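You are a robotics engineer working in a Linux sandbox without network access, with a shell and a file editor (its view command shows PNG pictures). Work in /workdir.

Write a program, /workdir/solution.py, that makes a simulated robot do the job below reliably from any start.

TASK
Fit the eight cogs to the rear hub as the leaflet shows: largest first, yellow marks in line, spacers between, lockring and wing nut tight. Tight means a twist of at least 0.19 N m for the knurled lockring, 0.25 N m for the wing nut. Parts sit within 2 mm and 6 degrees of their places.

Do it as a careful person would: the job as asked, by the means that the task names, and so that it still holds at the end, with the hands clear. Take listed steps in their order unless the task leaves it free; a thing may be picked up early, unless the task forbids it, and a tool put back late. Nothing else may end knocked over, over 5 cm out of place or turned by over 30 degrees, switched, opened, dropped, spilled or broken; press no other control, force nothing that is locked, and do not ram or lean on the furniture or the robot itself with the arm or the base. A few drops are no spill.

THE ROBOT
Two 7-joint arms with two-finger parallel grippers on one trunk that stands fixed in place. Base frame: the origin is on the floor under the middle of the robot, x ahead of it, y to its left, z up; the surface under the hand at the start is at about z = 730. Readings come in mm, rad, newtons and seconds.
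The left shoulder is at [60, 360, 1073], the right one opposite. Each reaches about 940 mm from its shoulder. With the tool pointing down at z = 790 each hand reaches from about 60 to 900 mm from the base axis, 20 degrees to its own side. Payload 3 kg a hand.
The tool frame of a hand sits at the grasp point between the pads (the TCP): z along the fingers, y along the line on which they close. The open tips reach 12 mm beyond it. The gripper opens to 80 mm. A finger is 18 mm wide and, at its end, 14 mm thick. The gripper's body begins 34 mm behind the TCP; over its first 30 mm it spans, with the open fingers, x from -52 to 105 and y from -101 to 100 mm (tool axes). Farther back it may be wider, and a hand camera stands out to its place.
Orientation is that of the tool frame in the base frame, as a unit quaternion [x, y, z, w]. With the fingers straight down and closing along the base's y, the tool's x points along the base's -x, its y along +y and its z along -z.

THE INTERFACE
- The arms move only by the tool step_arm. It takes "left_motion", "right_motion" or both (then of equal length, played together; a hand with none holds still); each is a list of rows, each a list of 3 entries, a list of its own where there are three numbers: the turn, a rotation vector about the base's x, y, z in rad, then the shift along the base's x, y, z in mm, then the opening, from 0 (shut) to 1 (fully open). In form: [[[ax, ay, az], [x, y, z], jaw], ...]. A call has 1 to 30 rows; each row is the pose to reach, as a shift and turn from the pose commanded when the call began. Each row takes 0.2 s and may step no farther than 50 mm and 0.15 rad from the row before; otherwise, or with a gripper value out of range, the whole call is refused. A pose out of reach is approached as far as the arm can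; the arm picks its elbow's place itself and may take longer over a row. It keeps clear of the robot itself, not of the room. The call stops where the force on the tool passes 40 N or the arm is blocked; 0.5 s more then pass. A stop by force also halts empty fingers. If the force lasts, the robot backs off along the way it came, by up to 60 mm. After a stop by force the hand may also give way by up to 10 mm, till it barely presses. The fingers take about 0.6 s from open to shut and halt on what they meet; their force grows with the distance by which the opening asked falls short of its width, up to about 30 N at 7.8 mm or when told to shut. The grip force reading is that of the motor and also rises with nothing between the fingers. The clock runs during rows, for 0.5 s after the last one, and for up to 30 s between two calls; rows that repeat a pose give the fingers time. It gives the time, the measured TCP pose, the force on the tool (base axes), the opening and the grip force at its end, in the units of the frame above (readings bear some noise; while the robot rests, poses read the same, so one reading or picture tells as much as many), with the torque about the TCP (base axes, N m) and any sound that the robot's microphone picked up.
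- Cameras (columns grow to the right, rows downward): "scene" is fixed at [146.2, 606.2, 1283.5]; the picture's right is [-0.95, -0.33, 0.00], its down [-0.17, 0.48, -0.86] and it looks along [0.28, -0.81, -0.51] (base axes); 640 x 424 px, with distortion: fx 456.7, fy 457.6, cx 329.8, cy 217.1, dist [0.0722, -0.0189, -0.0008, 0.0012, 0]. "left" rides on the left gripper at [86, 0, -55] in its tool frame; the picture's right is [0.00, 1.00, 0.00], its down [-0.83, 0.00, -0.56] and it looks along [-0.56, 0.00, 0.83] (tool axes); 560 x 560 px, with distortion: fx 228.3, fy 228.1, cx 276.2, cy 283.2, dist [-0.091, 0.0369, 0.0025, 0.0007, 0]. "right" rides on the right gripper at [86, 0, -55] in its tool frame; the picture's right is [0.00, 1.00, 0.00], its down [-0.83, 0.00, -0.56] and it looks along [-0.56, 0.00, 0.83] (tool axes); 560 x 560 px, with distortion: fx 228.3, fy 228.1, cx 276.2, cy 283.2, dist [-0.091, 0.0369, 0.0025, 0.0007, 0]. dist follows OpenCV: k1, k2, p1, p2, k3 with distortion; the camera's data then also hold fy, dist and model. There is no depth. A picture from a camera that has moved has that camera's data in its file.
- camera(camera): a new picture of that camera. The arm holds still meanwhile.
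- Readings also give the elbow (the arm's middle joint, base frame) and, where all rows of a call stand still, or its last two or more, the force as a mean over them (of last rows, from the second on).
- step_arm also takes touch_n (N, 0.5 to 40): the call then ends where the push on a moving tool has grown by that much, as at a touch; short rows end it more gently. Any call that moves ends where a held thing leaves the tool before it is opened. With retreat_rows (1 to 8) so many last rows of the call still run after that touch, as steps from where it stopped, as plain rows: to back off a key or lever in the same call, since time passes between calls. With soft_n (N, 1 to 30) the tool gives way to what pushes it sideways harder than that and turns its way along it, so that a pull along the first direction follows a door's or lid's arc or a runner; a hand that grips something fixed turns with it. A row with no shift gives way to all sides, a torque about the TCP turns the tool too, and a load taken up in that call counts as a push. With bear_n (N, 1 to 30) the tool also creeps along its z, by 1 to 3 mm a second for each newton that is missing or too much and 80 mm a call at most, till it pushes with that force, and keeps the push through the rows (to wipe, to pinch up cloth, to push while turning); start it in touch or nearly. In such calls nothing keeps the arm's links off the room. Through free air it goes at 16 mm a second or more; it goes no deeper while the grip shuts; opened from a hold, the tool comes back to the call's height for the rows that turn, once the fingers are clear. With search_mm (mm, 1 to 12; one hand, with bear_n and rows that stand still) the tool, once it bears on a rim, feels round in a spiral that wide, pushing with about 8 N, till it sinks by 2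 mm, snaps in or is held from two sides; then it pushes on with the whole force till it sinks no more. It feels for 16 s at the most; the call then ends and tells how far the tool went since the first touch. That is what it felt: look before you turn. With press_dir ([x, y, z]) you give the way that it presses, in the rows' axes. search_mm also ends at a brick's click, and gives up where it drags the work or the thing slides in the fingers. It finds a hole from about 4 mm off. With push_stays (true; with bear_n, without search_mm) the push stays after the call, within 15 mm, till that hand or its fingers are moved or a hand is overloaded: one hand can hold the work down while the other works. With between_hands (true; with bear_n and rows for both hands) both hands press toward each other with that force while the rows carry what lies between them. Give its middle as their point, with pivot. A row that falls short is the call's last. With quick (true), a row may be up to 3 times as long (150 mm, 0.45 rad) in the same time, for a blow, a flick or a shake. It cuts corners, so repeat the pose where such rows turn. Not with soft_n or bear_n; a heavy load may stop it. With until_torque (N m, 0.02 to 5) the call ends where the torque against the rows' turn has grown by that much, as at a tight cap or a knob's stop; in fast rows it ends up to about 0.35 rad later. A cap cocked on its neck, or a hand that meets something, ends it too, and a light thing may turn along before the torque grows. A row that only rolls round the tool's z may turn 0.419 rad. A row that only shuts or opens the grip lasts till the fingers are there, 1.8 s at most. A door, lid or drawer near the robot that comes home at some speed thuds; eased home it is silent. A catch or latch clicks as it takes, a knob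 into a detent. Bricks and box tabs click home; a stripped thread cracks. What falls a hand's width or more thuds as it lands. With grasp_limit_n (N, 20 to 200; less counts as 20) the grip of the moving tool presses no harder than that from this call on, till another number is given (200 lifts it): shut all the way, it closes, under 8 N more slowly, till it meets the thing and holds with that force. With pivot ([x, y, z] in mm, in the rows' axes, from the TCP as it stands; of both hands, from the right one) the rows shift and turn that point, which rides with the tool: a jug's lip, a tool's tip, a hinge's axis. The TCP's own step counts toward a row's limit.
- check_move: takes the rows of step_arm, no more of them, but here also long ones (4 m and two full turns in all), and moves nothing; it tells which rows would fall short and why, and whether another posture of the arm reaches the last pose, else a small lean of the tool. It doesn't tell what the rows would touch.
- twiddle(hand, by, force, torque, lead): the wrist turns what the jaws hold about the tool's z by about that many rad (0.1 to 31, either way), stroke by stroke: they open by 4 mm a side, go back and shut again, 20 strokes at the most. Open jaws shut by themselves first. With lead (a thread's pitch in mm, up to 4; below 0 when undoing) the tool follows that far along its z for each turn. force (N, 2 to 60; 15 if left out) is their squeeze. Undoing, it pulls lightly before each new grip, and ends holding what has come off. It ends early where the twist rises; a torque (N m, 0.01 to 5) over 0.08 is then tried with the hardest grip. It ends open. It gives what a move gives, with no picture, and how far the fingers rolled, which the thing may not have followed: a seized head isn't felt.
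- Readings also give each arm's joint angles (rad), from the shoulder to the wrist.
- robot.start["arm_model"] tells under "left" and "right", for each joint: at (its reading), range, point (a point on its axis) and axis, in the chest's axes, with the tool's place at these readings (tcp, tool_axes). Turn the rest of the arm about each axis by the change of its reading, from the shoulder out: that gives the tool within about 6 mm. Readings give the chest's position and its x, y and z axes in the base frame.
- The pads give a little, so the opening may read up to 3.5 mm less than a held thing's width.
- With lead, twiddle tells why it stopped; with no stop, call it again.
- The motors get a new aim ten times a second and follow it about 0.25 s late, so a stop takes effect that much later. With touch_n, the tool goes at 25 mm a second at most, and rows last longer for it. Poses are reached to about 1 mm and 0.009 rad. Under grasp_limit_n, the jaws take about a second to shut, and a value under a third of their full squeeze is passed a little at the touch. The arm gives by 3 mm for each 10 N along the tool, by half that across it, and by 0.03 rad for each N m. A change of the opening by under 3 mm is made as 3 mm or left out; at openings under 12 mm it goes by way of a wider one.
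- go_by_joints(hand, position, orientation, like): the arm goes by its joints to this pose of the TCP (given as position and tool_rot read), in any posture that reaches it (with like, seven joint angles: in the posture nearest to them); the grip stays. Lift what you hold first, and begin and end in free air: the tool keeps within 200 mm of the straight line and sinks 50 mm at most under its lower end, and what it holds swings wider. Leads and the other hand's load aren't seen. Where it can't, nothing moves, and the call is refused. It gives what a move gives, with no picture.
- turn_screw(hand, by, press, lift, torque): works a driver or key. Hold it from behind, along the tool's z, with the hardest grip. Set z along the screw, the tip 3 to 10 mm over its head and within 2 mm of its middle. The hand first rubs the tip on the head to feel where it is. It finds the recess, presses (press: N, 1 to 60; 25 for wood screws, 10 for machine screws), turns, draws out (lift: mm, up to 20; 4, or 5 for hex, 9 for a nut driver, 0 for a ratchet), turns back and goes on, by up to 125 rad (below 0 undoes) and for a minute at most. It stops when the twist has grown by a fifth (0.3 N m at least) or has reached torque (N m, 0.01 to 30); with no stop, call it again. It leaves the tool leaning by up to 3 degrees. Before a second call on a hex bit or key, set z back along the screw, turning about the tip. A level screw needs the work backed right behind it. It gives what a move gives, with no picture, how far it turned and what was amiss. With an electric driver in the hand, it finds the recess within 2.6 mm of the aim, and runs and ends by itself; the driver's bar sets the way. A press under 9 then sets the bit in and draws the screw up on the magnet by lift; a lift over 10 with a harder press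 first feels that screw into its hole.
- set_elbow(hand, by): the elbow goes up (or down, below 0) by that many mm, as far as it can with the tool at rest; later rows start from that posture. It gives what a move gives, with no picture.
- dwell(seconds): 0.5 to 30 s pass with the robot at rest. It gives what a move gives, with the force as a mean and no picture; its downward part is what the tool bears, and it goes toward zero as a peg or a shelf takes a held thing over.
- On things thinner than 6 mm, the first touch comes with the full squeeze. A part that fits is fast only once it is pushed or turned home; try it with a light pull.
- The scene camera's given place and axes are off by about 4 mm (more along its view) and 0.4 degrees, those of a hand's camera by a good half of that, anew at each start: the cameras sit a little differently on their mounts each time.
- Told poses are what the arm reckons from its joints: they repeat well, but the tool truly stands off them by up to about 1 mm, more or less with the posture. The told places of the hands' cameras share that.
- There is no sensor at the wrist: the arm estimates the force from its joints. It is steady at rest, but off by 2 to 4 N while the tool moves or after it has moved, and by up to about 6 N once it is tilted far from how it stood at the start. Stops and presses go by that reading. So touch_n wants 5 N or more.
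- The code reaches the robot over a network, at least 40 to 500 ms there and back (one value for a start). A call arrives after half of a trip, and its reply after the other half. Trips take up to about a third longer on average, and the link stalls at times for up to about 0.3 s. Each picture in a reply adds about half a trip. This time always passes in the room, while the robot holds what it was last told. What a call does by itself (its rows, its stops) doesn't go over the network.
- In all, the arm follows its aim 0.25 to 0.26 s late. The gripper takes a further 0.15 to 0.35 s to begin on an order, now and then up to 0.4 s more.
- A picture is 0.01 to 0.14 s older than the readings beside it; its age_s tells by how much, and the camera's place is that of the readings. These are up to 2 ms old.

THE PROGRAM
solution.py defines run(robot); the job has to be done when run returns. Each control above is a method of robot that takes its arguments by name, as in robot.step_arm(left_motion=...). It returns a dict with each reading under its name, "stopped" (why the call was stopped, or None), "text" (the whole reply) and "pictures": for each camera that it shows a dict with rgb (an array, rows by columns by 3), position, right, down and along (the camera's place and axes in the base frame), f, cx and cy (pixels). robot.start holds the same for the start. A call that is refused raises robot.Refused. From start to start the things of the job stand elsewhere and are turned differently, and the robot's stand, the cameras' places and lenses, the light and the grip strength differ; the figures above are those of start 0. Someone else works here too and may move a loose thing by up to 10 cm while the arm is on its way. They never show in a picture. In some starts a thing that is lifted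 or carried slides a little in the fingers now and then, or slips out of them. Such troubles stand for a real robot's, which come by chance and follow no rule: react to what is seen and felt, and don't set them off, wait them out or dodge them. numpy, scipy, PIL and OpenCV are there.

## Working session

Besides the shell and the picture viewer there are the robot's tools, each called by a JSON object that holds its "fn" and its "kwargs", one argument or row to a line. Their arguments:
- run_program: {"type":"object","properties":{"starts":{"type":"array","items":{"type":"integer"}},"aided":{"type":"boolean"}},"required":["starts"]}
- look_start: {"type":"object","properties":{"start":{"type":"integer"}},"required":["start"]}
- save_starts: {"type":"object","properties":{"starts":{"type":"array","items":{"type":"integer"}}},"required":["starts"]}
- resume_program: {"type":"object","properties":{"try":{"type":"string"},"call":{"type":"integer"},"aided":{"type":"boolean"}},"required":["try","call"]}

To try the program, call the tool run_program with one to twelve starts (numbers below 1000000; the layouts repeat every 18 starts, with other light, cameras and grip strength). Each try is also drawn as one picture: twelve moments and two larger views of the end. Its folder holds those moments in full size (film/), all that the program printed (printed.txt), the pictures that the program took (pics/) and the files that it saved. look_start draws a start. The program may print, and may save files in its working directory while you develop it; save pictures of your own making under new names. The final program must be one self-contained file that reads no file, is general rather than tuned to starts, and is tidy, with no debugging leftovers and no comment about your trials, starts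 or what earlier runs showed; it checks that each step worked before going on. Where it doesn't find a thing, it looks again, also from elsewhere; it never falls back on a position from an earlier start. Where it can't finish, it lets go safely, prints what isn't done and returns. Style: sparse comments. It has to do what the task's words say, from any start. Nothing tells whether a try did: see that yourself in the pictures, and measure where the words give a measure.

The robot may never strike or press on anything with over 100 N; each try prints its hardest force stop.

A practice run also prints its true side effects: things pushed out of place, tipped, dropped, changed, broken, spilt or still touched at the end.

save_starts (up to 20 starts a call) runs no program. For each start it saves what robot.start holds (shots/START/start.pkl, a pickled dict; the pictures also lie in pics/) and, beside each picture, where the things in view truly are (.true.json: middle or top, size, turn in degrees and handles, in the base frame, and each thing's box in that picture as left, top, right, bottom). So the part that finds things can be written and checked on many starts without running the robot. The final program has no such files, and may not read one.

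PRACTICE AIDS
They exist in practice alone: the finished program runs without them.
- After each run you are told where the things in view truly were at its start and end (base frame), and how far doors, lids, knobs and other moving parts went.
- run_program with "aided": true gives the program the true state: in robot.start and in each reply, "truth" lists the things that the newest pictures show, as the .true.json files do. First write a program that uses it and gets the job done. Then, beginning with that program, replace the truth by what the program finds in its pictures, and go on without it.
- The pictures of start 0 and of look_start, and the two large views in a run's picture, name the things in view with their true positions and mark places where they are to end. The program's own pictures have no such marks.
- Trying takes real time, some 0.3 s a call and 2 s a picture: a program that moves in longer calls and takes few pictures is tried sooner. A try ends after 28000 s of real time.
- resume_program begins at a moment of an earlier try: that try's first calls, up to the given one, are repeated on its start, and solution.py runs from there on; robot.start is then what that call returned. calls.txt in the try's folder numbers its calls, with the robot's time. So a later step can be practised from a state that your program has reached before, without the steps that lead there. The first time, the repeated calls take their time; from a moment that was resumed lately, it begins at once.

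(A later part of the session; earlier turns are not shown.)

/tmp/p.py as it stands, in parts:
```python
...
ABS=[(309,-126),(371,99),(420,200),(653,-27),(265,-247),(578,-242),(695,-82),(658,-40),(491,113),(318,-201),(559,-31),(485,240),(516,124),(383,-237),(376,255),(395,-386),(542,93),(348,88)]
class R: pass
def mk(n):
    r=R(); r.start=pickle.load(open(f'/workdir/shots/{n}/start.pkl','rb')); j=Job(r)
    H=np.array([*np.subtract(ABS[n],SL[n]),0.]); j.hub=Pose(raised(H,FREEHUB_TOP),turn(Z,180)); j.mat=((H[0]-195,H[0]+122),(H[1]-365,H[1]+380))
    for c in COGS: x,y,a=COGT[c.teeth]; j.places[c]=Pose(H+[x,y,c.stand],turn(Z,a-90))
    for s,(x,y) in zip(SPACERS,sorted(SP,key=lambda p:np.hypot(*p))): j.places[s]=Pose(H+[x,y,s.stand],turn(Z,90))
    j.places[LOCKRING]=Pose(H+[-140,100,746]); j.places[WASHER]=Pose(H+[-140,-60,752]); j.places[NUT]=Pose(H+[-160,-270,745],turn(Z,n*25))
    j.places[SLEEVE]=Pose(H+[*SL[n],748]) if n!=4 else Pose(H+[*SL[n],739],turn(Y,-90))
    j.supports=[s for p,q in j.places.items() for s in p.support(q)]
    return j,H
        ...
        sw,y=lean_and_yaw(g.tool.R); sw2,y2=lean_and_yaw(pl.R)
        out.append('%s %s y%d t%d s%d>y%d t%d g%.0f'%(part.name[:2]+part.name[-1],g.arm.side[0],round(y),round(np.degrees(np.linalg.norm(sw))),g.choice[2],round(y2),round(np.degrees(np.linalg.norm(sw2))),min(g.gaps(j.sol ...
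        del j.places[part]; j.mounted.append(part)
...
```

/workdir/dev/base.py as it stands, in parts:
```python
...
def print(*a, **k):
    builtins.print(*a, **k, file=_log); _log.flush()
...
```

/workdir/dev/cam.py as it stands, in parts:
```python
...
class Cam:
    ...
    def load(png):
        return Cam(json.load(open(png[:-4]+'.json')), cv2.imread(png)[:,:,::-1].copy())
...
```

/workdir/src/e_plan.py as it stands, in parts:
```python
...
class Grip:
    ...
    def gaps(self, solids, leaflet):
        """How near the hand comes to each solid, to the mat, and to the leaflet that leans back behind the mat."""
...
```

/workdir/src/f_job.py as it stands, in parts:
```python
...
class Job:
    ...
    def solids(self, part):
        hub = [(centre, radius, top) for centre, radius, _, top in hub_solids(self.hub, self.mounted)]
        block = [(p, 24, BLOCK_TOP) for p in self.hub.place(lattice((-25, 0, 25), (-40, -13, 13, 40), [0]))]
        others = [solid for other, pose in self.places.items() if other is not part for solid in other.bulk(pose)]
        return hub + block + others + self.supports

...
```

```bash
cd /workdir; ls /tmp/foot.pkl; python3 - <<'E'
s=open('/tmp/p.py').read()
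s=s.replace("j.mat=((H[0]-195,H[0]+122),(H[1]-365,H[1]+380))","j.mat=((H[0]-192,H[0]+133),(H[1]-365,H[1]+365)); j.leaflet=FOOT.get(n,(np.array([-1000,1000]),np.array([H[0]+170]*2)))")
s=s.replace("class R: pass","class R: pass\nFOOT=pickle.load(open('/tmp/foot.pkl','rb'))")
s=s.replace("g.gaps(j.solids(part),j.mat)","g.gaps(j.solids(part),j.leaflet)")
open('/workdir/dev/p.py','w').write(s)
E
cp /tmp/foot.pkl dev/foot.pkl; sed -i "s#/tmp/foot.pkl#/workdir/dev/foot.pkl#" dev/p.py; time python3 dev/p.py
```

```text
/tmp/foot.pkl
0 [ 480. -165.] 1.1 21g l y-80 t0 s36>y-90 t0 g7 | sp1 r y-90 t34 s0>y-90 t34 g7 | 19g l y55 t34 s22>y80 t34 g7 | sp2 r y-90 t34 s0>y-90 t34 g7 | 17g l y90 t34 s0>y60 t34 g7 | sp3 r y-90 t34 s0>y-90 t34 g7 | 16g l y65 t34 s0>y80 t34 g7 | sp4 r y-90 t34 s0>y-90 t34 g7 | 15g l y80 t34 s0>y80 t34 g7 | sp5 r y-90 t34 s0>y-90 t34 g7 | 14g l y100 t34 s0>y80 t34 g7 | sp6 r y-90 t34 s0>y-90 t34 g7 | 13g l y45 t34 s0>y80 t34 g7 | sp7 r y-60 t0 s0>y0 t0 g7 | 12g l y-25 t0 s0>y-40 t0 g6 | log l y0 t0 s0>y0 t0 g7 | sle l y75 t34 s0>y90 t34 g7 | war r y0 t0 s0>y0 t0 g4 | wit r y0 t4 s0>y0 t4 g7
1 [480. -65.] 0.8 19g l y75 t34 s22>y100 t34 g7 | 16g l y85 t34 s0>y100 t34 g7 | 13g l y65 t34 s0>y100 t34 g7 | sle l y105 t34 s0>y90 t34 g6 | wit r y25 t7 s0>y0 t7 g7
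2 [480. -65.] 0.8 19g l y75 t34 s22>y100 t34 g7 | 16g l y85 t34 s0>y100 t34 g7 | 13g l y65 t34 s0>y100 t34 g7 | sle l y105 t34 s0>y90 t34 g7 | wit r y50 t7 s0>y0 t7 g7
3 [530. -15.] 0.7 19g l y75 t34 s22>y100 t34 g7 | 16g l y85 t34 s0>y100 t34 g7 | 13g l y65 t34 s0>y100 t34 g7 | sp7 r y60 t0 s0>y0 t0 g7 | sle r y-60 t20 s0>y-90 t20 g7 | wit r y-105 t20 s0>y-90 t20 g7
4 [480. -65.] 0.6 19g l y75 t34 s22>y100 t34 g7 | 16g l y85 t34 s0>y100 t34 g7 | 13g l y65 t34 s0>y100 t34 g7 | sle l y0 t0 s0>y90 t90 g7 | wit r y-80 t20 s0>y-90 t20 g7
5 [ 480. -165.] 0.8 sle r y0 t20 s0>y-90 t20 g7 | wit r y-55 t20 s0>y-90 t20 g7
6 [ 580. -115.] 1.0 19g l y75 t34 s22>y100 t34 g7 | 17g l y110 t34 s0>y80 t34 g7 | 16g l y45 t34 s0>y60 t34 g7 | 13g l y65 t34 s0>y100 t34 g7 | sp7 r y60 t0 s0>y0 t0 g7 | sle r y-45 t20 s0>y-90 t20 g7 | wit r y-30 t0 s0>y0 t0 g7
7 [580. -15.] 1.2 19g l y75 t34 s22>y100 t34 g7 | 16g l y85 t34 s0>y100 t34 g7 | 13g l y65 t34 s0>y100 t34 g7 | sp7 r y60 t0 s0>y0 t0 g7 | sle r y30 t34 s0>y-90 t34 g4 | wit r y-5 t0 s0>y0 t0 g7
8 [480. -65.] 0.8 21g l y-80 t0 s-36>y-90 t0 g7 | 19g l y75 t34 s22>y100 t34 g7 | 16g l y85 t34 s0>y100 t34 g7 | 13g l y65 t34 s0>y100 t34 g7 | sle l y105 t34 s0>y90 t34 g7 | wit r y20 t7 s0>y0 t7 g7
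9 [480. -65.] 0.7 19g l y75 t34 s22>y100 t34 g7 | 16g l y85 t34 s0>y100 t34 g7 | 13g l y65 t34 s0>y100 t34 g7 | sle r y-75 t20 s0>y-90 t20 g7 | wit r y45 t7 s0>y0 t7 g7
10 [480. -65.] 0.9 19g l y75 t34 s22>y100 t34 g7 | 16g l y85 t34 s0>y100 t34 g7 | 13g l y65 t34 s0>y100 t34 g7 | sle r y-30 t20 s0>y-90 t20 g4 | wit r y70 t7 s0>y0 t7 g7
11 [480. -65.] 0.7 19g l y75 t34 s22>y100 t34 g7 | 16g l y85 t34 s0>y100 t34 g7 | 13g l y65 t34 s0>y100 t34 g7 | sle l y0 t0 s0>y0 t0 g7 | wit r y-85 t20 s0>y-90 t20 g7
12 [480. -65.] 1.1 21g l y-80 t0 s-36>y-90 t0 g7 | 19g l y75 t34 s22>y100 t34 g7 | 16g l y85 t34 s0>y100 t34 g7 | 13g l y65 t34 s0>y100 t34 g7 | sle l y60 t34 s0>y90 t34 g6 | wit r y-60 t20 s0>y-90 t20 g7
13 [480. -65.] 0.9 19g l y75 t34 s22>y100 t34 g7 | 16g l y85 t34 s0>y100 t34 g7 | 13g l y65 t34 s0>y100 t34 g7 | sle r y-90 t20 s0>y-90 t20 g7 | wit r y-35 t20 s0>y-90 t20 g7
14 [480. -15.] 0.6 19g l y75 t34 s22>y100 t34 g7 | 16g l y85 t34 s0>y100 t34 g7 | 13g l y65 t34 s0>y100 t34 g7 | sle l y105 t34 s0>y90 t34 g5 | wit r y-10 t4 s0>y0 t4 g7
15 [480. -65.] 0.7 19g l y75 t34 s22>y100 t34 g7 | 16g l y85 t34 s0>y100 t34 g7 | 13g l y65 t34 s0>y100 t34 g7 | sle r y-90 t20 s0>y-90 t20 g7 | wit r y15 t7 s0>y0 t7 g7
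16 [580. -65.] 0.8 19g l y75 t34 s22>y100 t34 g7 | 17g l y110 t34 s0>y80 t34 g7 | 16g l y85 t34 s0>y100 t34 g7 | 13g l y65 t34 s0>y100 t34 g7 | sp7 r y60 t0 s0>y0 t0 g7 | 12g l y55 t0 s0>y40 t0 g6 | sle l y120 t34 s0>y90 t34 g6 | wit r y40 t0 s0>y0 t0 g7
17 [ 530. -165.] 0.7 19g l y75 t34 s22>y100 t34 g7 | 17g l y110 t34 s0>y80 t34 g7 | 16g l y85 t34 s0>y100 t34 g7 | 13g l y65 t34 s0>y100 t34 g7 | sp7 r y60 t0 s0>y0 t0 g7 | sle r y-60 t20 s0>y-90 t20 g7 | wit r y65 t0 s0>y0 t0 g7
real	0m15.313s
user	0m15.419s
sys	0m0.080s
```

```bash
cd /workdir; cat runs/016_start9/solution.py | tail -120; ls runs/016_start9 runs/014_start9
```

```text
        p = s.p if p is None else np.array(p, float)
        R = s.R if R is None else R
        jaw = s.jaw if jaw is None else jaw
        while True:
            d = p - s.p
            w = Rot.from_matrix(R @ s.R.T).as_rotvec()
            n = max(1, int(np.ceil(max(np.linalg.norm(d) / step, np.linalg.norm(w) / 0.13))))
            m = min(n, 30 - hold)
            rows = [[(w * k / n).tolist(), (d * k / n).tolist(), jaw] for k in range(1, m + 1)]
            if m == n: rows += [rows[-1]] * hold
            out = s.r.step_arm(**{s.side + '_motion': rows}, **kw)
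            s.last = out
            s.jaw = jaw
            if out['stopped']:
                s.p = np.array(out[s.side + '_position'], float)
                s.R = Rot.from_quat(out[s.side + '_tool_rot']).as_matrix()
                print('STOP', out['stopped'][:90])
                return out
            s.p = s.p + d * m / n
            s.R = Rot.from_rotvec(w * m / n).as_matrix() @ s.R
            if m == n: return out
    def cam_to(s, c, R):
        return s.go(np.array(c, float) - R @ [86, 0, -55], R)
    def pose(s):
        return np.array(s.last[s.side + '_position'], float), Rot.from_quat(s.last[s.side + '_tool_rot']).as_matrix()
    def rd(s, k): return s.last[s.side + '_' + k]
    def exact(s, p, R, n=2, verbose=False, **kw):
        p = np.array(p, float)
        o = s.go(p, R, hold=1, **kw)
        for i in range(n):
            q, Q = s.pose()
            w = Rot.from_matrix(R @ Q.T).as_rotvec()
            if verbose: print('   err', np.round(p - q, 2), np.round(w, 4))
            if np.linalg.norm(p - q) < 0.15 and np.linalg.norm(w) < 0.002: break
            o = s.go(s.p + p - q, Rot.from_rotvec(w).as_matrix() @ s.R, hold=1, **kw)
        return o
    def grip(s, jaw, **kw):
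        return s.go(jaw=jaw, hold=3, **kw)

def ori(yaw, tilt, roll=0):
    return Rz(np.radians(yaw)) @ Ry(np.radians(tilt)) @ DOWN @ Rz(np.radians(roll))
def show(tag, A, n=None):
    t = [(t['centre'], t['yaw'], t['tilt']) for t in thing(A.last, n)] if n else ''
    print(tag, 'w', A.rd('width'), 'f', A.rd('finger_force'), 'F', A.rd('ft_force'), 'p', A.rd('position'), t, A.last.get('sound', ''))
SLEEVES = [(309,-126),(371,99),(420,200),(653,-27),(265,-247),(578,-242),(695,-82),(658,-40),(491,113),(318,-201),(559,-31),(485,240),(516,124),(383,-237),(376,255),(395,-386),(542,93),(348,88)]
def thing(o, n): return [t for t in o['truth'] if t['name'].startswith(n)]
def layout(robot):
    s = thing(robot.start, 'axle')
    if not s: return -1
    return int(np.argmin([np.hypot(s[0]['centre'][0] - x, s[0]['centre'][1] - y) for x, y in SLEEVES]))
import builtins
_log = open('log.txt', 'w')
def print(*a, **k):
    builtins.print(*a, **k, file=_log); _log.flush()
np.set_printoptions(suppress=True, linewidth=200)
def notes(o): return [l[:260] for l in o['text'].split('\n') if not l.startswith(('left_', 'right_', 'time', 'chest', 'truth'))]
def sync(A, o):
    A.last = o; A.p, A.R = A.pose(); return o

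def run(robot):
    L, R = Arm(robot, 'left'), Arm(robot, 'right')
    H = np.array([480., -65, 0])
    def tr(o, n): return [(t['centre'], t['yaw'], t['tilt'], t['foot_top_z']) for t in thing(o, n)]
    def search(A):
        o = sync(A, robot.step_arm(**{A.side + '_motion': [[[0, 0, 0], [0, 0, 0], 0]] * 3}, bear_n=5, search_mm=3, press_dir=[0, 0, -1]))
        print(' search', A.p - H, A.rd('ft_force'), A.rd('width'), notes(o)[1:2], A.rd('joint angles'))
    def pick(c, z, Q, jaw, top=950):
        R.go([c[0], c[1], top], Q, jaw=jaw); R.go([c[0], c[1], z + 15]); R.go([c[0], c[1], z], step=5, touch_n=8)
        R.grip(0); show('grip', R); print(R.rd('joint angles'))
        R.go([c[0], c[1], top], step=25)
    def roll(by, jaw, pre=0, rate=0.41, **kw):
        n = int(np.ceil(abs(by) / rate)); z = R.R[:, 2]
        rows = [[[0, 0, 0], [0, 0, 0], jaw]] * pre + [[(z * by * k / n).tolist(), [0, 0, 0], jaw] for k in range(1, n + 1)]
        t0 = R.last['time_s']; q0 = R.rd('joint angles')[6]
        o = robot.step_arm(right_motion=rows, **kw); R.last = o; R.jaw = jaw
        if o['stopped']: R.p, R.R = R.pose()
        else: R.R = Rot.from_rotvec(z * by).as_matrix() @ R.R
        print('  roll', round(by, 2), 'dq7', round(R.rd('joint angles')[6] - q0, 3), 'dt', round(o['time_s'] - t0, 1), R.pose()[0] - H, 'F', R.rd('ft_force'), 'T', R.rd('wrist_torque'), 'w', R.rd('width'), (o['stopped'] or '')[:110], o.get('sound'))
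        return o
    def creep(n, d):
        for i in range(n):
            o = roll(d, 0, rate=0.05)
    R.go(R=ori(-30, 0))
    pick((340, 35), 755, ori(-30, 0), 0.75)
    R.go(H + [0, 0, 950], ori(0, 0)); roll(-3.9, 0); R.go(H + [0, 0, 925]); R.go(H + [0, 0, 891], step=5, touch_n=6)
    search(R)
    z = R.p[2]
    for k in range(11):
        o = roll(5.2, 0, pre=1, until_torque=0.25)
        if o['stopped']: break
        z -= 0.83
        roll(-5.2, 0.62, pre=1)
        R.go(H + [0, 0, z])
    print(R.rd('joint angles'))
    roll(-0.6, 0.62, pre=1); roll(0.001, 0, pre=1); creep(6, 0.04)
    roll(0.4, 0, rate=0.04, until_torque=0.4)
    roll(0.001, 0.62, pre=1); robot.camera(camera='right')
    R.go(H + [0, 0, 960], jaw=0.8); roll(1.2 - R.rd('joint angles')[6], 0.5); R.go(R=ori(0, 0))
    pick((318, -201), 758, ori(0, 20), 0.5, 900)
    R.go(H + [0, 0, 950]); R.go(H + [0, 0, 928]); search(R)
    R.grip(0.4); R.go(H + [0, 0, 960])
    pick((340, -125), 761, ori(0, 0), 0.5, 920)
    R.go(H + [0, 0, 950]); R.go(H + [0, 0, 920]); search(R)
    R.grip(0.45); R.go(H + [0, 0, 960]); R.go(H + [-50, -220, 900])
    pick((326, -329), 753, ori(1, 0), 0.5, 810)
    R.go(H + [-50, -220, 900]); R.go(H + [0, 0, 950], ori(0, 0)); roll(-2.4, 0); robot.camera(camera='right'); R.go(H + [0, 0, 922]); search(R)
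    z = R.p[2]
    for k in range(20):
        o = roll(np.pi, 0, pre=1, until_torque=0.25)
        if o['stopped']: break
        z -= 0.5
        roll(-np.pi, 0.85, pre=1)
        if k % 2: R.go(H + [0, 0, z])
        if k % 4 == 0: robot.camera(camera='right')
    robot.camera(camera='right')
    creep(6, 0.04)
    roll(0.4, 0, rate=0.04, until_torque=0.4)
    robot.camera(camera='right')
    roll(0.001, 0.85, pre=1)
    R.go(H + [0, 0, 960]); robot.camera(camera='right')
runs/014_start9:
calls.txt
film
film.png
log.txt
pics
printed.txt
solution.py

runs/016_start9:
calls.txt
film
film.png
log.txt
pics
printed.txt
solution.py
```

```bash
cd /workdir; df -h . | tail -1; head -12 runs/016_start9/calls.txt; grep -n camera runs/016_start9/calls.txt; ls runs/016_start9/pics; cat runs/016_start9/log.txt | cut -c1-330 | head -90; cat dev/cam.py | head -60
```

```text
/dev/vda        252G  2.0G   80G   3% /
1 1.3 s step_arm
2 4.7 s step_arm
3 7.8 s step_arm
4 9.6 s step_arm
5 11.4 s step_arm
6 14.0 s step_arm
7 15.8 s step_arm
8 18.6 s step_arm
9 21.6 s step_arm
10 25.4 s step_arm
11 25.7 s camera
12 28.9 s step_arm
11:11 25.7 s camera
14:14 30.6 s camera
23:23 49.8 s camera
26:26 60.1 s camera
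30:30 66.2 s camera
37:37 81.1 s camera
44:44 92.4 s camera
46:46 95.7 s camera
51:51 110.2 s camera
55:55 116.3 s camera
63:63 130.9 s camera
65:65 134.2 s camera
70:70 154.6 s camera
74:74 162.2 s camera
81:81 174.5 s camera
83:83 178.0 s camera
88:88 191.8 s camera
92:92 198.0 s camera
99:99 209.7 s camera
101:101 213.0 s camera
106:106 223.2 s camera
110:110 230.0 s camera
117:117 243.0 s camera
119:119 247.0 s camera
124:124 256.7 s camera
128:128 263.2 s camera
135:135 275.5 s camera
137:137 278.8 s camera
142:142 289.3 s camera
146:146 296.8 s camera
153:153 308.8 s camera
155:155 312.1 s camera
160:160 325.9 s camera
164:164 333.0 s camera
171:171 345.1 s camera
173:173 348.4 s camera
178:178 359.3 s camera
182:182 366.3 s camera
189:189 378.3 s camera
191:191 381.6 s camera
196:196 395.8 s camera
200:200 401.7 s camera
207:207 414.3 s camera
209:209 417.6 s camera
214:214 431.9 s camera
218:218 437.8 s camera
225:225 450.1 s camera
227:227 453.5 s camera
232:232 465.5 s camera
236:236 471.4 s camera
243:243 483.3 s camera
245:245 486.6 s camera
250:250 498.1 s camera
254:254 504.3 s camera
261:261 517.7 s camera
263:263 521.0 s camera
268:268 532.1 s camera
273:273 542.8 s camera
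280:280 554.1 s camera
282:282 557.4 s camera
287:287 567.0 s camera
332:332 683.2 s camera
365:365 756.2 s camera
370:370 782.5 s camera
372:372 786.6 s camera
380:380 796.0 s camera
383:383 799.5 s camera
380_right.json
380_right.png
415_right.json
415_right.png
421_right.json
421_right.png
423_right.json
423_right.png
431_right.json
431_right.png
434_right.json
434_right.png
grip w 39.8 f 23.1 F [0.3, -1.0, -0.2] p [340.6, 34.9, 755.6]  
[0.609, 0.513, 0.267, 2.382, -0.478, 0.29, 1.826]
  roll -3.9 dq7 -3.891 dt 3.1 [  0.4  -0.1 950.5] F [0.1, -1.9, -0.1] T [0.16, -0.13, 0.05] w 39.8  None
 search [ -0.4  -0.1 887.6] [0.3, -2.5, 0.2] 39.9 ['the right tool went since the first touch: [0.0, 0.0, 0.0]'] [0.105, 0.223, 0.497, 2.351, -0.183, 0.602, -3.161]
  roll 5.2 dq7 5.037 dt 6.1 [ -0.8   0.2 886.9] F [-1.1, -2.2, -4.1] T [0.26, -0.42, -0.01] w 39.9  None
  roll -5.2 dq7 -5.028 dt 4.0 [ -0.9   0.3 887.5] F [0.6, -1.3, -0.8] T [0.16, -0.1, 0.02] w 49.9  None
  roll 5.2 dq7 5.041 dt 4.4 [ -0.5   0.6 886. ] F [-3.8, -2.2, -0.8] T [0.13, -0.18, 0.17] w 39.9  None
  roll -5.2 dq7 -5.046 dt 4.0 [ -0.1   0.6 886.8] F [-0.6, -1.4, 0.3] T [0.12, -0.24, 0.04] w 49.9  None
  roll 5.2 dq7 5.034 dt 4.1 [ -0.8   0.6 885. ] F [-4.3, 0.2, 0.4] T [0.21, -0.23, 0.04] w 39.9  None
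  roll -5.2 dq7 -5.044 dt 3.8 [  0.4   0.4 885.9] F [0.1, -1.9, -0.4] T [0.26, -0.08, 0.03] w 49.9  None
  roll 5.2 dq7 5.03 dt 4.3 [ -0.3   0.6 884.2] F [-3.8, 0.0, -0.1] T [0.14, 0.0, 0.08] w 39.9  None
  roll -5.2 dq7 -5.037 dt 4.2 [ -0.1   0.3 885.8] F [0.5, -1.3, -1.3] T [0.11, 0.04, -0.1] w 49.9  None
  roll 5.2 dq7 5.018 dt 5.6 [ -0.6   0.5 883.4] F [-2.7, -3.0, -0.6] T [0.29, -0.06, 0.1] w 40.0  None
  roll -5.2 dq7 -5.039 dt 4.2 [  0.3   0.2 884.3] F [-0.7, -1.9, -0.6] T [0.17, -0.16, 0.06] w 50.1  None
  roll 5.2 dq7 5.039 dt 4.3 [ -0.2   0.5 882.4] F [-0.5, -3.3, -0.7] T [0.15, -0.15, 0.07] w 40.0  None
  roll -5.2 dq7 -5.028 dt 3.8 [  0.5  -0.1 883.8] F [-0.4, -0.8, 0.3] T [0.11, -0.23, 0.08] w 50.1  None
  roll 5.2 dq7 5.011 dt 3.9 [ -0.7   0.7 882. ] F [-3.4, 1.0, -0.1] T [0.2, -0.04, 0.15] w 40.0  None
  roll -5.2 dq7 -5.03 dt 4.3 [  0.1   0.5 883.3] F [-1.1, -1.9, -0.5] T [0.18, -0.14, 0.05] w 50.1  None
  roll 5.2 dq7 1.309 dt 2.3 [  0.1   0.  881.4] F [-1.0, -0.6, -0.6] T [0.09, -0.22, 0.03] w 40.0 stopped in row 6 (right hand): the torque grew by the amount asked; the commanded pose is now the measured one None
[0.278, 0.222, 0.325, 2.351, -0.124, 0.585, -1.841]
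  roll -0.6 dq7 -0.578 dt 1.8 [ -0.1   0.4 881.7] F [-0.4, -1.0, -0.5] T [0.12, -0.21, -0.07] w 49.9  None
  roll 0.0 dq7 0.005 dt 2.1 [  0.    0.3 881.7] F [-0.4, -0.4, -0.5] T [0.04, -0.21, -0.02] w 39.9  None
  roll 0.04 dq7 0.03 dt 1.0 [  0.    0.4 881.7] F [-1.0, -1.5, -0.1] T [0.06, -0.22, 0.28] w 40.0  None
  roll 0.04 dq7 0.04 dt 1.1 [  0.1   0.3 881.6] F [0.3, -1.1, -0.2] T [0.04, -0.08, 0.26] w 40.0  None
  roll 0.04 dq7 0.038 dt 1.0 [  0.2   0.3 881.6] F [-0.3, -1.7, 0.4] T [0.15, -0.13, 0.25] w 40.0  None
  roll 0.04 dq7 0.039 dt 1.0 [  0.2   0.3 881.6] F [-0.1, -1.3, -0.3] T [0.15, -0.16, 0.15] w 40.0  None
  roll 0.04 dq7 0.04 dt 1.0 [ -0.1   0.3 881.6] F [-0.9, -1.8, -0.4] T [0.14, -0.15, 0.08] w 39.9  None
  roll 0.04 dq7 0.033 dt 1.0 [  0.1   0.2 881.6] F [0.7, -2.3, -1.4] T [0.15, -0.05, 0.34] w 39.9  None
  roll 0.4 dq7 0.388 dt 3.2 [  0.    0.  881.5] F [-0.7, -2.8, 0.6] T [0.18, -0.12, 0.24] w 39.9  None
  roll 0.0 dq7 0.008 dt 1.4 [  0.    0.  881.5] F [-0.5, -2.2, -0.1] T [0.17, -0.13, -0.02] w 49.9  None
  roll 3.07 dq7 3.074 dt 2.4 [  0.   -0.1 959.7] F [0.1, -1.7, -0.6] T [0.15, -0.15, 0.05] w 39.9  None
grip w 17.3 f 22.4 F [-0.3, -2.5, -1.0] p [318.2, -201.0, 758.0]  
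[0.291, 0.276, 0.206, 2.77, 0.265, 0.422, 0.236]
 search [ -0.2   0.3 894.5] [0.7, -3.8, -2.5] 17.3 ['the right tool went since the first touch: [0.0, 0.8, 0.0]'] [0.323, 0.314, 0.246, 2.114, 0.119, 1.025, 0.478]
grip w 21.1 f 22.9 F [-0.5, -1.0, 0.3] p [339.8, -125.4, 760.5]  
[0.515, 0.326, 0.075, 2.761, -0.449, 0.058, 1.033]
 search [ -0.1   0.9 899.7] [-1.0, -1.8, -0.2] 21.1 ['the right tool went since the first touch: [0.2, 0.8, -0.1]'] [0.222, 0.183, 0.386, 2.349, -0.122, 0.623, 0.702]
STOP stopped in row 2 (right hand): the force on the tool passed its limit at 40 N (the reading
STOP stopped in row 2 (right hand): the force on the tool changed by as much as was asked; the 
grip w 0.0 f 17.7 F [-0.8, -1.2, 0.1] p [327.3, -327.6, 772.9]  
[-1.95, -0.304, 2.452, 2.892, 1.51, 0.19, -1.002]
  roll -2.4 dq7 -2.038 dt 2.0 [ -0.9  -1.  949.9] F [-0.2, -2.7, -1.3] T [0.28, -0.11, -0.01] w 0.0  None
 search [ -2.4  -4.5 917.6] [1.2, -3.2, 6.8] 0.0 ['the right tool went since the first touch: [-1.5, -2.9, 0.0]'] [-1.403, -0.283, 2.021, 2.347, 0.398, 0.705, -2.066]
  roll 3.14 dq7 2.741 dt 3.9 [ -3.2  -3.3 917.4] F [-1.6, -0.7, 1.9] T [0.18, -0.24, 0.04] w 0.0  None
  roll -3.14 dq7 -2.755 dt 3.2 [ -3.2  -3.4 915.6] F [0.5, -0.5, -0.2] T [0.07, 0.02, 0.0] w 67.6  None
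  roll 3.14 dq7 2.658 dt 4.1 [ -2.8  -3.1 917.5] F [-0.9, -3.2, 2.4] T [0.16, -0.21, 0.06] w 0.0 stopped in row 9 (right hand): the held thing left the tool; the commanded pose is now the measured one None
  roll 0.04 dq7 0.038 dt 1.5 [ -2.8  -3.3 917.5] F [-0.2, -1.4, -1.0] T [0.12, -0.14, 0.1] w 0.0  None
  roll 0.04 dq7 0.037 dt 1.0 [ -2.8  -3.4 917.5] F [-0.9, -0.8, -0.1] T [0.06, -0.23, 0.09] w 0.0  None
  roll 0.04 dq7 0.036 dt 1.0 [ -2.8  -3.4 917.5] F [-1.0, -0.9, -1.1] T [0.17, -0.3, 0.1] w 0.0  None
  roll 0.04 dq7 0.041 dt 1.0 [ -2.8  -3.5 917.5] F [-0.3, -1.2, -0.8] T [0.14, -0.18, 0.04] w 0.0  None
  roll 0.04 dq7 0.038 dt 1.0 [ -2.7  -3.5 917.5] F [-0.6, -1.1, -1.2] T [-0.01, -0.17, 0.12] w 0.0  None
  roll 0.04 dq7 0.033 dt 1.0 [ -2.8  -3.5 917.5] F [-0.6, -1.2, -0.6] T [0.07, -0.15, 0.05] w 0.0  None
  roll 0.4 dq7 0.374 dt 2.8 [ -3.   -3.3 917.7] F [0.0, -1.6, -1.6] T [0.09, -0.01, -0.01] w 0.0  None
  roll 0.0 dq7 -0.002 dt 2.3 [ -3.   -3.4 917.6] F [0.0, -1.5, -1.8] T [0.09, -0.02, -0.01] w 68.2  None
import numpy as np, cv2, json
class Cam:
    def __init__(s, d, rgb=None):
        s.p=np.array(d['position'],float)
        M=np.array([d['right'],d['down'],d['along']],float).T
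        u,_,vt=np.linalg.svd(M); s.R=u@vt
        s.fx,s.fy,s.cx,s.cy=d['f'],d.get('fy',d['f']),d['cx'],d['cy']
        s.dist=np.array(d.get('dist',[0]*5),float)
        s.rgb=d.get('rgb',rgb)
    @staticmethod
    def load(png):
        return Cam(json.load(open(png[:-4]+'.json')), cv2.imread(png)[:,:,::-1].copy())
    def proj(s,P):
        q=(np.asarray(P,float)-s.p)@s.R
        z=np.maximum(q[...,2],1e-3)
        x,y=q[...,0]/z,q[...,1]/z
        k1,k2,p1,p2,k3=s.dist
        r2=x*x+y*y; g=1+r2*(k1+r2*(k2+r2*k3))
        return np.stack([s.fx*(x*g+2*p1*x*y+p2*(r2+2*x*x))+s.cx, s.fy*(y*g+p1*(r2+2*y*y)+2*p2*x*y)+s.cy],-1)
    def ray(s,uv):
        uv=np.asarray(uv,float)
        xd,yd=(uv[...,0]-s.cx)/s.fx,(uv[...,1]-s.cy)/s.fy
        k1,k2,p1,p2,k3=s.dist
        x,y=xd.copy(),yd.copy()
        for _ in range(30):
            r2=x*x+y*y; g=1+r2*(k1+r2*(k2+r2*k3))
            x,y=x+0.7*((xd-2*p1*x*y-p2*(r2+2*x*x))/g-x),y+0.7*((yd-p1*(r2+2*y*y)-2*p2*x*y)/g-y)
        d=np.stack([x,y,np.ones_like(x)],-1)@s.R.T
        return d/np.linalg.norm(d,axis=-1,keepdims=True)
    def at(s,uv,z):
        d=s.ray(uv); return s.p+d*((z-s.p[2])/d[...,2])[...,None]
    def plane(s,o,ex,ey,w,h,res):
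        a=(np.arange(int(w/res))+.5)*res-w/2; b=(np.arange(int(h/res))+.5)*res-h/2
        P=np.array(o,float)+a[None,:,None]*np.array(ex,float)+b[:,None,None]*np.array(ey,float)
        uv=s.proj(P).astype(np.float32)
        return cv2.remap(s.rgb,uv[...,0],uv[...,1],cv2.INTER_CUBIC)
    def top(s,c,w,h,res):
        # picture right = +y, down = +x (as the hand camera sees it)
        return s.plane(c,[0,1,0],[1,0,0],w,h,res)
def save(f,im): cv2.imwrite(f,np.ascontiguousarray(im[:,:,::-1]) if im.ndim==3 else im)
def grid(ims,cols):
    h=max(i.shape[0] for i in ims); w=max(i.shape[1] for i in ims)
    rows=(len(ims)+cols-1)//cols
    W=np.zeros((rows*h,cols*w,3),np.uint8)
    for k,i in enumerate(ims):
        if i.ndim==2: i=np.dstack([i]*3)
        W[(k//cols)*h:(k//cols)*h+i.shape[0],(k%cols)*w:(k%cols)*w+i.shape[1]]=i
    return W
def bright(im,g=0.7): return (255*(im/255.)**g).astype(np.uint8)
```

```bash
cd /workdir; ls runs | tr '\n' ' '; echo; for f in runs/*/log.txt runs/*/printed.txt; do l=$(grep -m2 -E "w [0-9.]+ f [0-9.]+" $f | grep -oE "w [0-9.]+ f [0-9.]+" | tr '\n' ';'); [ -n "$l" ] && echo "$f $l"; done
```

```text
002_start0 003_start0 004_start0 005_start0 006_start0 007_start0 008_start0 008_start10 008_start13 008_start9 009_start0 009_start9 010_start9 011_start6 012_start6 013_start0 013_start10 013_start6 013_start9 014_start9 015_start9 016_start9 017_start0 017_start13 017_start16 017_start6 017_start9 018_start18 018_start20 018_start21 018_start22 018_start24 018_start26 018_start29 018_start31 018_start34 018_start35 019_start0 019_start26 020_start26 
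runs/014_start9/log.txt w 1.8 f 23.1;w 80.0 f 0.0;
runs/015_start9/log.txt w 59.9 f 0.1;w 40.0 f 18.4;
runs/016_start9/log.txt w 39.8 f 23.1;w 17.3 f 22.4;
runs/005_start0/printed.txt w 58.3 f 30.6;w 58.3 f 29.9;
runs/006_start0/printed.txt w 79.9 f 0.1;w 0.0 f 23.5;
runs/007_start0/printed.txt w 79.9 f 0.1;w 76.7 f 18.1;
runs/008_start0/printed.txt w 58.3 f 29.6;w 59.1 f 30.1;
runs/008_start10/printed.txt w 80.0 f 0.2;w 0.0 f 28.2;
runs/008_start13/printed.txt w 79.9 f 0.1;w 0.0 f 24.9;
runs/008_start9/printed.txt w 80.0 f 0.1;w 46.1 f 0.2;
runs/009_start0/printed.txt w 79.9 f 0.1;w 79.9 f 0.0;
runs/009_start9/printed.txt w 80.0 f 0.1;w 70.5 f 18.0;
runs/010_start9/printed.txt w 80.0 f 0.1;w 70.5 f 18.0;
runs/012_start6/printed.txt w 60.0 f 0.0;w 40.0 f 30.0;
runs/013_start0/printed.txt w 79.9 f 0.0;w 62.1 f 29.5;
runs/013_start10/printed.txt w 56.0 f 0.1;w 40.7 f 34.8;
runs/013_start6/printed.txt w 55.9 f 0.0;w 41.0 f 30.1;
runs/013_start9/printed.txt w 80.0 f 0.2;w 70.5 f 23.0;
```

```bash
cd /workdir; python3 - <<'E'
import pickle,json
st=pickle.load(open('shots/9/start.pkl','rb'))
print(st.keys()); print(st['text'][:1500])
print(json.load(open('shots/9/pics/000_right.true.json')) if __import__('os').path.exists('shots/9/pics/000_right.true.json') else __import__('os').listdir('shots/9'))
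E
```

```text
dict_keys(['stopped', 'text', 'time_s', 'left_position', 'left_tool_rot', 'left_ft_force', 'left_wrist_torque', 'left_width', 'left_finger_force', 'left_joint angles', 'left_elbow', 'right_position', 'right_tool_rot', 'right_ft_force', 'right_wrist_torque', 'right_width', 'right_finger_force', 'right_joint angles', 'right_elbow', 'chest position', 'chest axes', 'pictures', 'arm_model'])
time_s: 0.0
left_position: [460.9, 247.8, 1039.3]
left_tool_rot: [-0.001, 1.0, 0.0, 0.0]
left_ft_force: [0.1, 0.0, 0.0]
left_wrist_torque: [0.01, 0.0, 0.01]
left_width: 80.0
left_finger_force: 0.0
left_joint angles: [0.126, -0.363, 0.143, 2.538, 0.063, 0.963, 0.225]
left_elbow: [22.9, 353.1, 1397.0]
right_position: [510.9, -172.2, 1023.6]
right_tool_rot: [0.0, 1.0, -0.002, -0.001]
right_ft_force: [-0.3, -0.1, 0.2]
right_wrist_torque: [0.0, -0.02, 0.01]
right_width: 80.0
right_finger_force: 0.1
right_joint angles: [0.295, -0.119, 0.099, 2.337, 0.01, 0.927, 0.386]
right_elbow: [99.8, -339.1, 1397.1]
chest position: [0.1, -0.0, 1073.0]
chest axes: [[1.0, 0.0004, 0.0], [-0.0004, 1.0, 0.0], [0.0, 0.0, 1.0]]
{'time_s': 0.0, 'things': [{'name': 'twenty-one tooth cog', 'centre': [445.0, 150.0, 762.0], 'size': [87.0, 88.0, 2.0], 'yaw': -80.0, 'tilt': 0, 'foot_top_z': [761.0, 763.0], 'box': [489, 104, 574, 194]}, {'name': 'cog spacer', 'centre': [550.0, -190.0, 756.0], 'size': [42.0, 42.0, 3.0], 'yaw': -90.0, 'tilt': 0, 'foot_top_z': [755.0, 758.0], 'box': [248, 218, 277, 246]}, {'name': 'nineteen tooth cog', 'centre': [340.0, 245.0, 762.0], 'size': [79.0, 80.0, 2.0], 'yaw': -115.0, 'tilt': 0, 'foot_top_z': [761.0, 763.0]}, {'name': 'cog spacer', 'centre': [550.0, -270.0, 756.0], 'size': [42.0, 42.0, 3.0], 'yaw': -90.0, 'tilt': 0, 'foot_top_z': [755.0, 758.0], 'box': [195, 218, 224,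 247]}, {'name': 'seventeen tooth cog', 'centre': [560.0, 150.0, 762.0], 'size': [71.0, 72.0, 2.0], 'yaw': -60.0, 'tilt': 0, 'foot_top_z': [761.0, 763.0], 'box': [457, 218, 510, 263]}, {'name': 'cog spacer', 'centre': [550.0, -350.0, 756.0], 'size': [42.0, 42.0, 3.0], 'yaw': -90.0, 'tilt': 0, 'foot_top_z': [755.0, 758.0], 'box': [142, 220, 172, 248]}, {'name': 'sixteen tooth cog', 'centre': [560.0, 255.0, 762.0], 'size': [67.0, 68.0, 2.0], 'yaw': -105.0, 'tilt': 0, 'foot_top_z': [761.0, 763.0], 'box': [523, 221, 564, 261]}, {'name': 'cog spacer', 'centre': [475.0, -230.0, 756.0], 'size': [42.0, 42.0, 3.0], 'yaw': -90.0, 'tilt': 0, 'foot_top_z': [755.0, 758.0], 'box': [214, 161, 247, 196]}, {'name': 'fifteen tooth cog', 'centre': [332.0, 135.0, 762.0], 'size': [63.0, 64.0, 2.0], 'yaw': -90.0, 'tilt': 0, 'foot_top_z': [761.0, 763.0], 'box': [570, -21, 604, 51]}, {'name': 'cog spacer', 'centre': [475.0, -310.0, 756.0], 'size': [42.0, 42.0, 3.0], 'yaw': -90.0, 'tilt': 0, 'foot_top_z': [755.0, 758.0], 'box': [154, 163, 188, 198]}, {'name': 'fourteen tooth cog', 'centre': [445.0, 260.0, 762.0], 'size': [59.0, 60.0, 2.0], 'yaw': -70.0, 'tilt': 0, 'foot_top_z': [761.0, 763.0]}, {'name': 'cog spacer', 'centre': [475.0, -390.0, 756.0], 'size': [42.0, 42.0, 3.0], 'yaw': -90.0, 'tilt': 0, 'foot_top_z': [755.0, 758.0], 'box': [96, 165, 131, 200]}, {'name': 'thirteen tooth cog', 'centre': [560.0, 55.0, 762.0], 'size': [55.0, 56.0, 2.0], 'yaw': -125.0, 'tilt': 0, 'foot_top_z': [761.0, 763.0], 'box': [404, 222, 443, 258]}, {'name': 'cog spacer', 'centre': [400.0, -190.0, 756.0], 'size': [42.0, 42.0, 3.0], 'yaw': -90.0, 'tilt': 0, 'foot_top_z': [755.0, 758.0], 'box': [239, 88, 277, 132]}, {'name': 'twelve tooth cog', 'centre': [445.0, 47.0, 762.0], 'size': [51.0, 52.0, 2.0], 'yaw': -75.0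, 'tilt': 0, 'foot_top_z': [761.0, 763.0], 'box': [425, 132, 472, 180]}, {'name': 'axle sleeve', 'centre': [318.0, -201.0, 748.0], 'size': [18.0, 18.0, 18.0], 'yaw': 1.0, 'tilt': 0, 'foot_top_z': [739.0, 757.0], 'box': [234, 0, 254, 27]}]}
```

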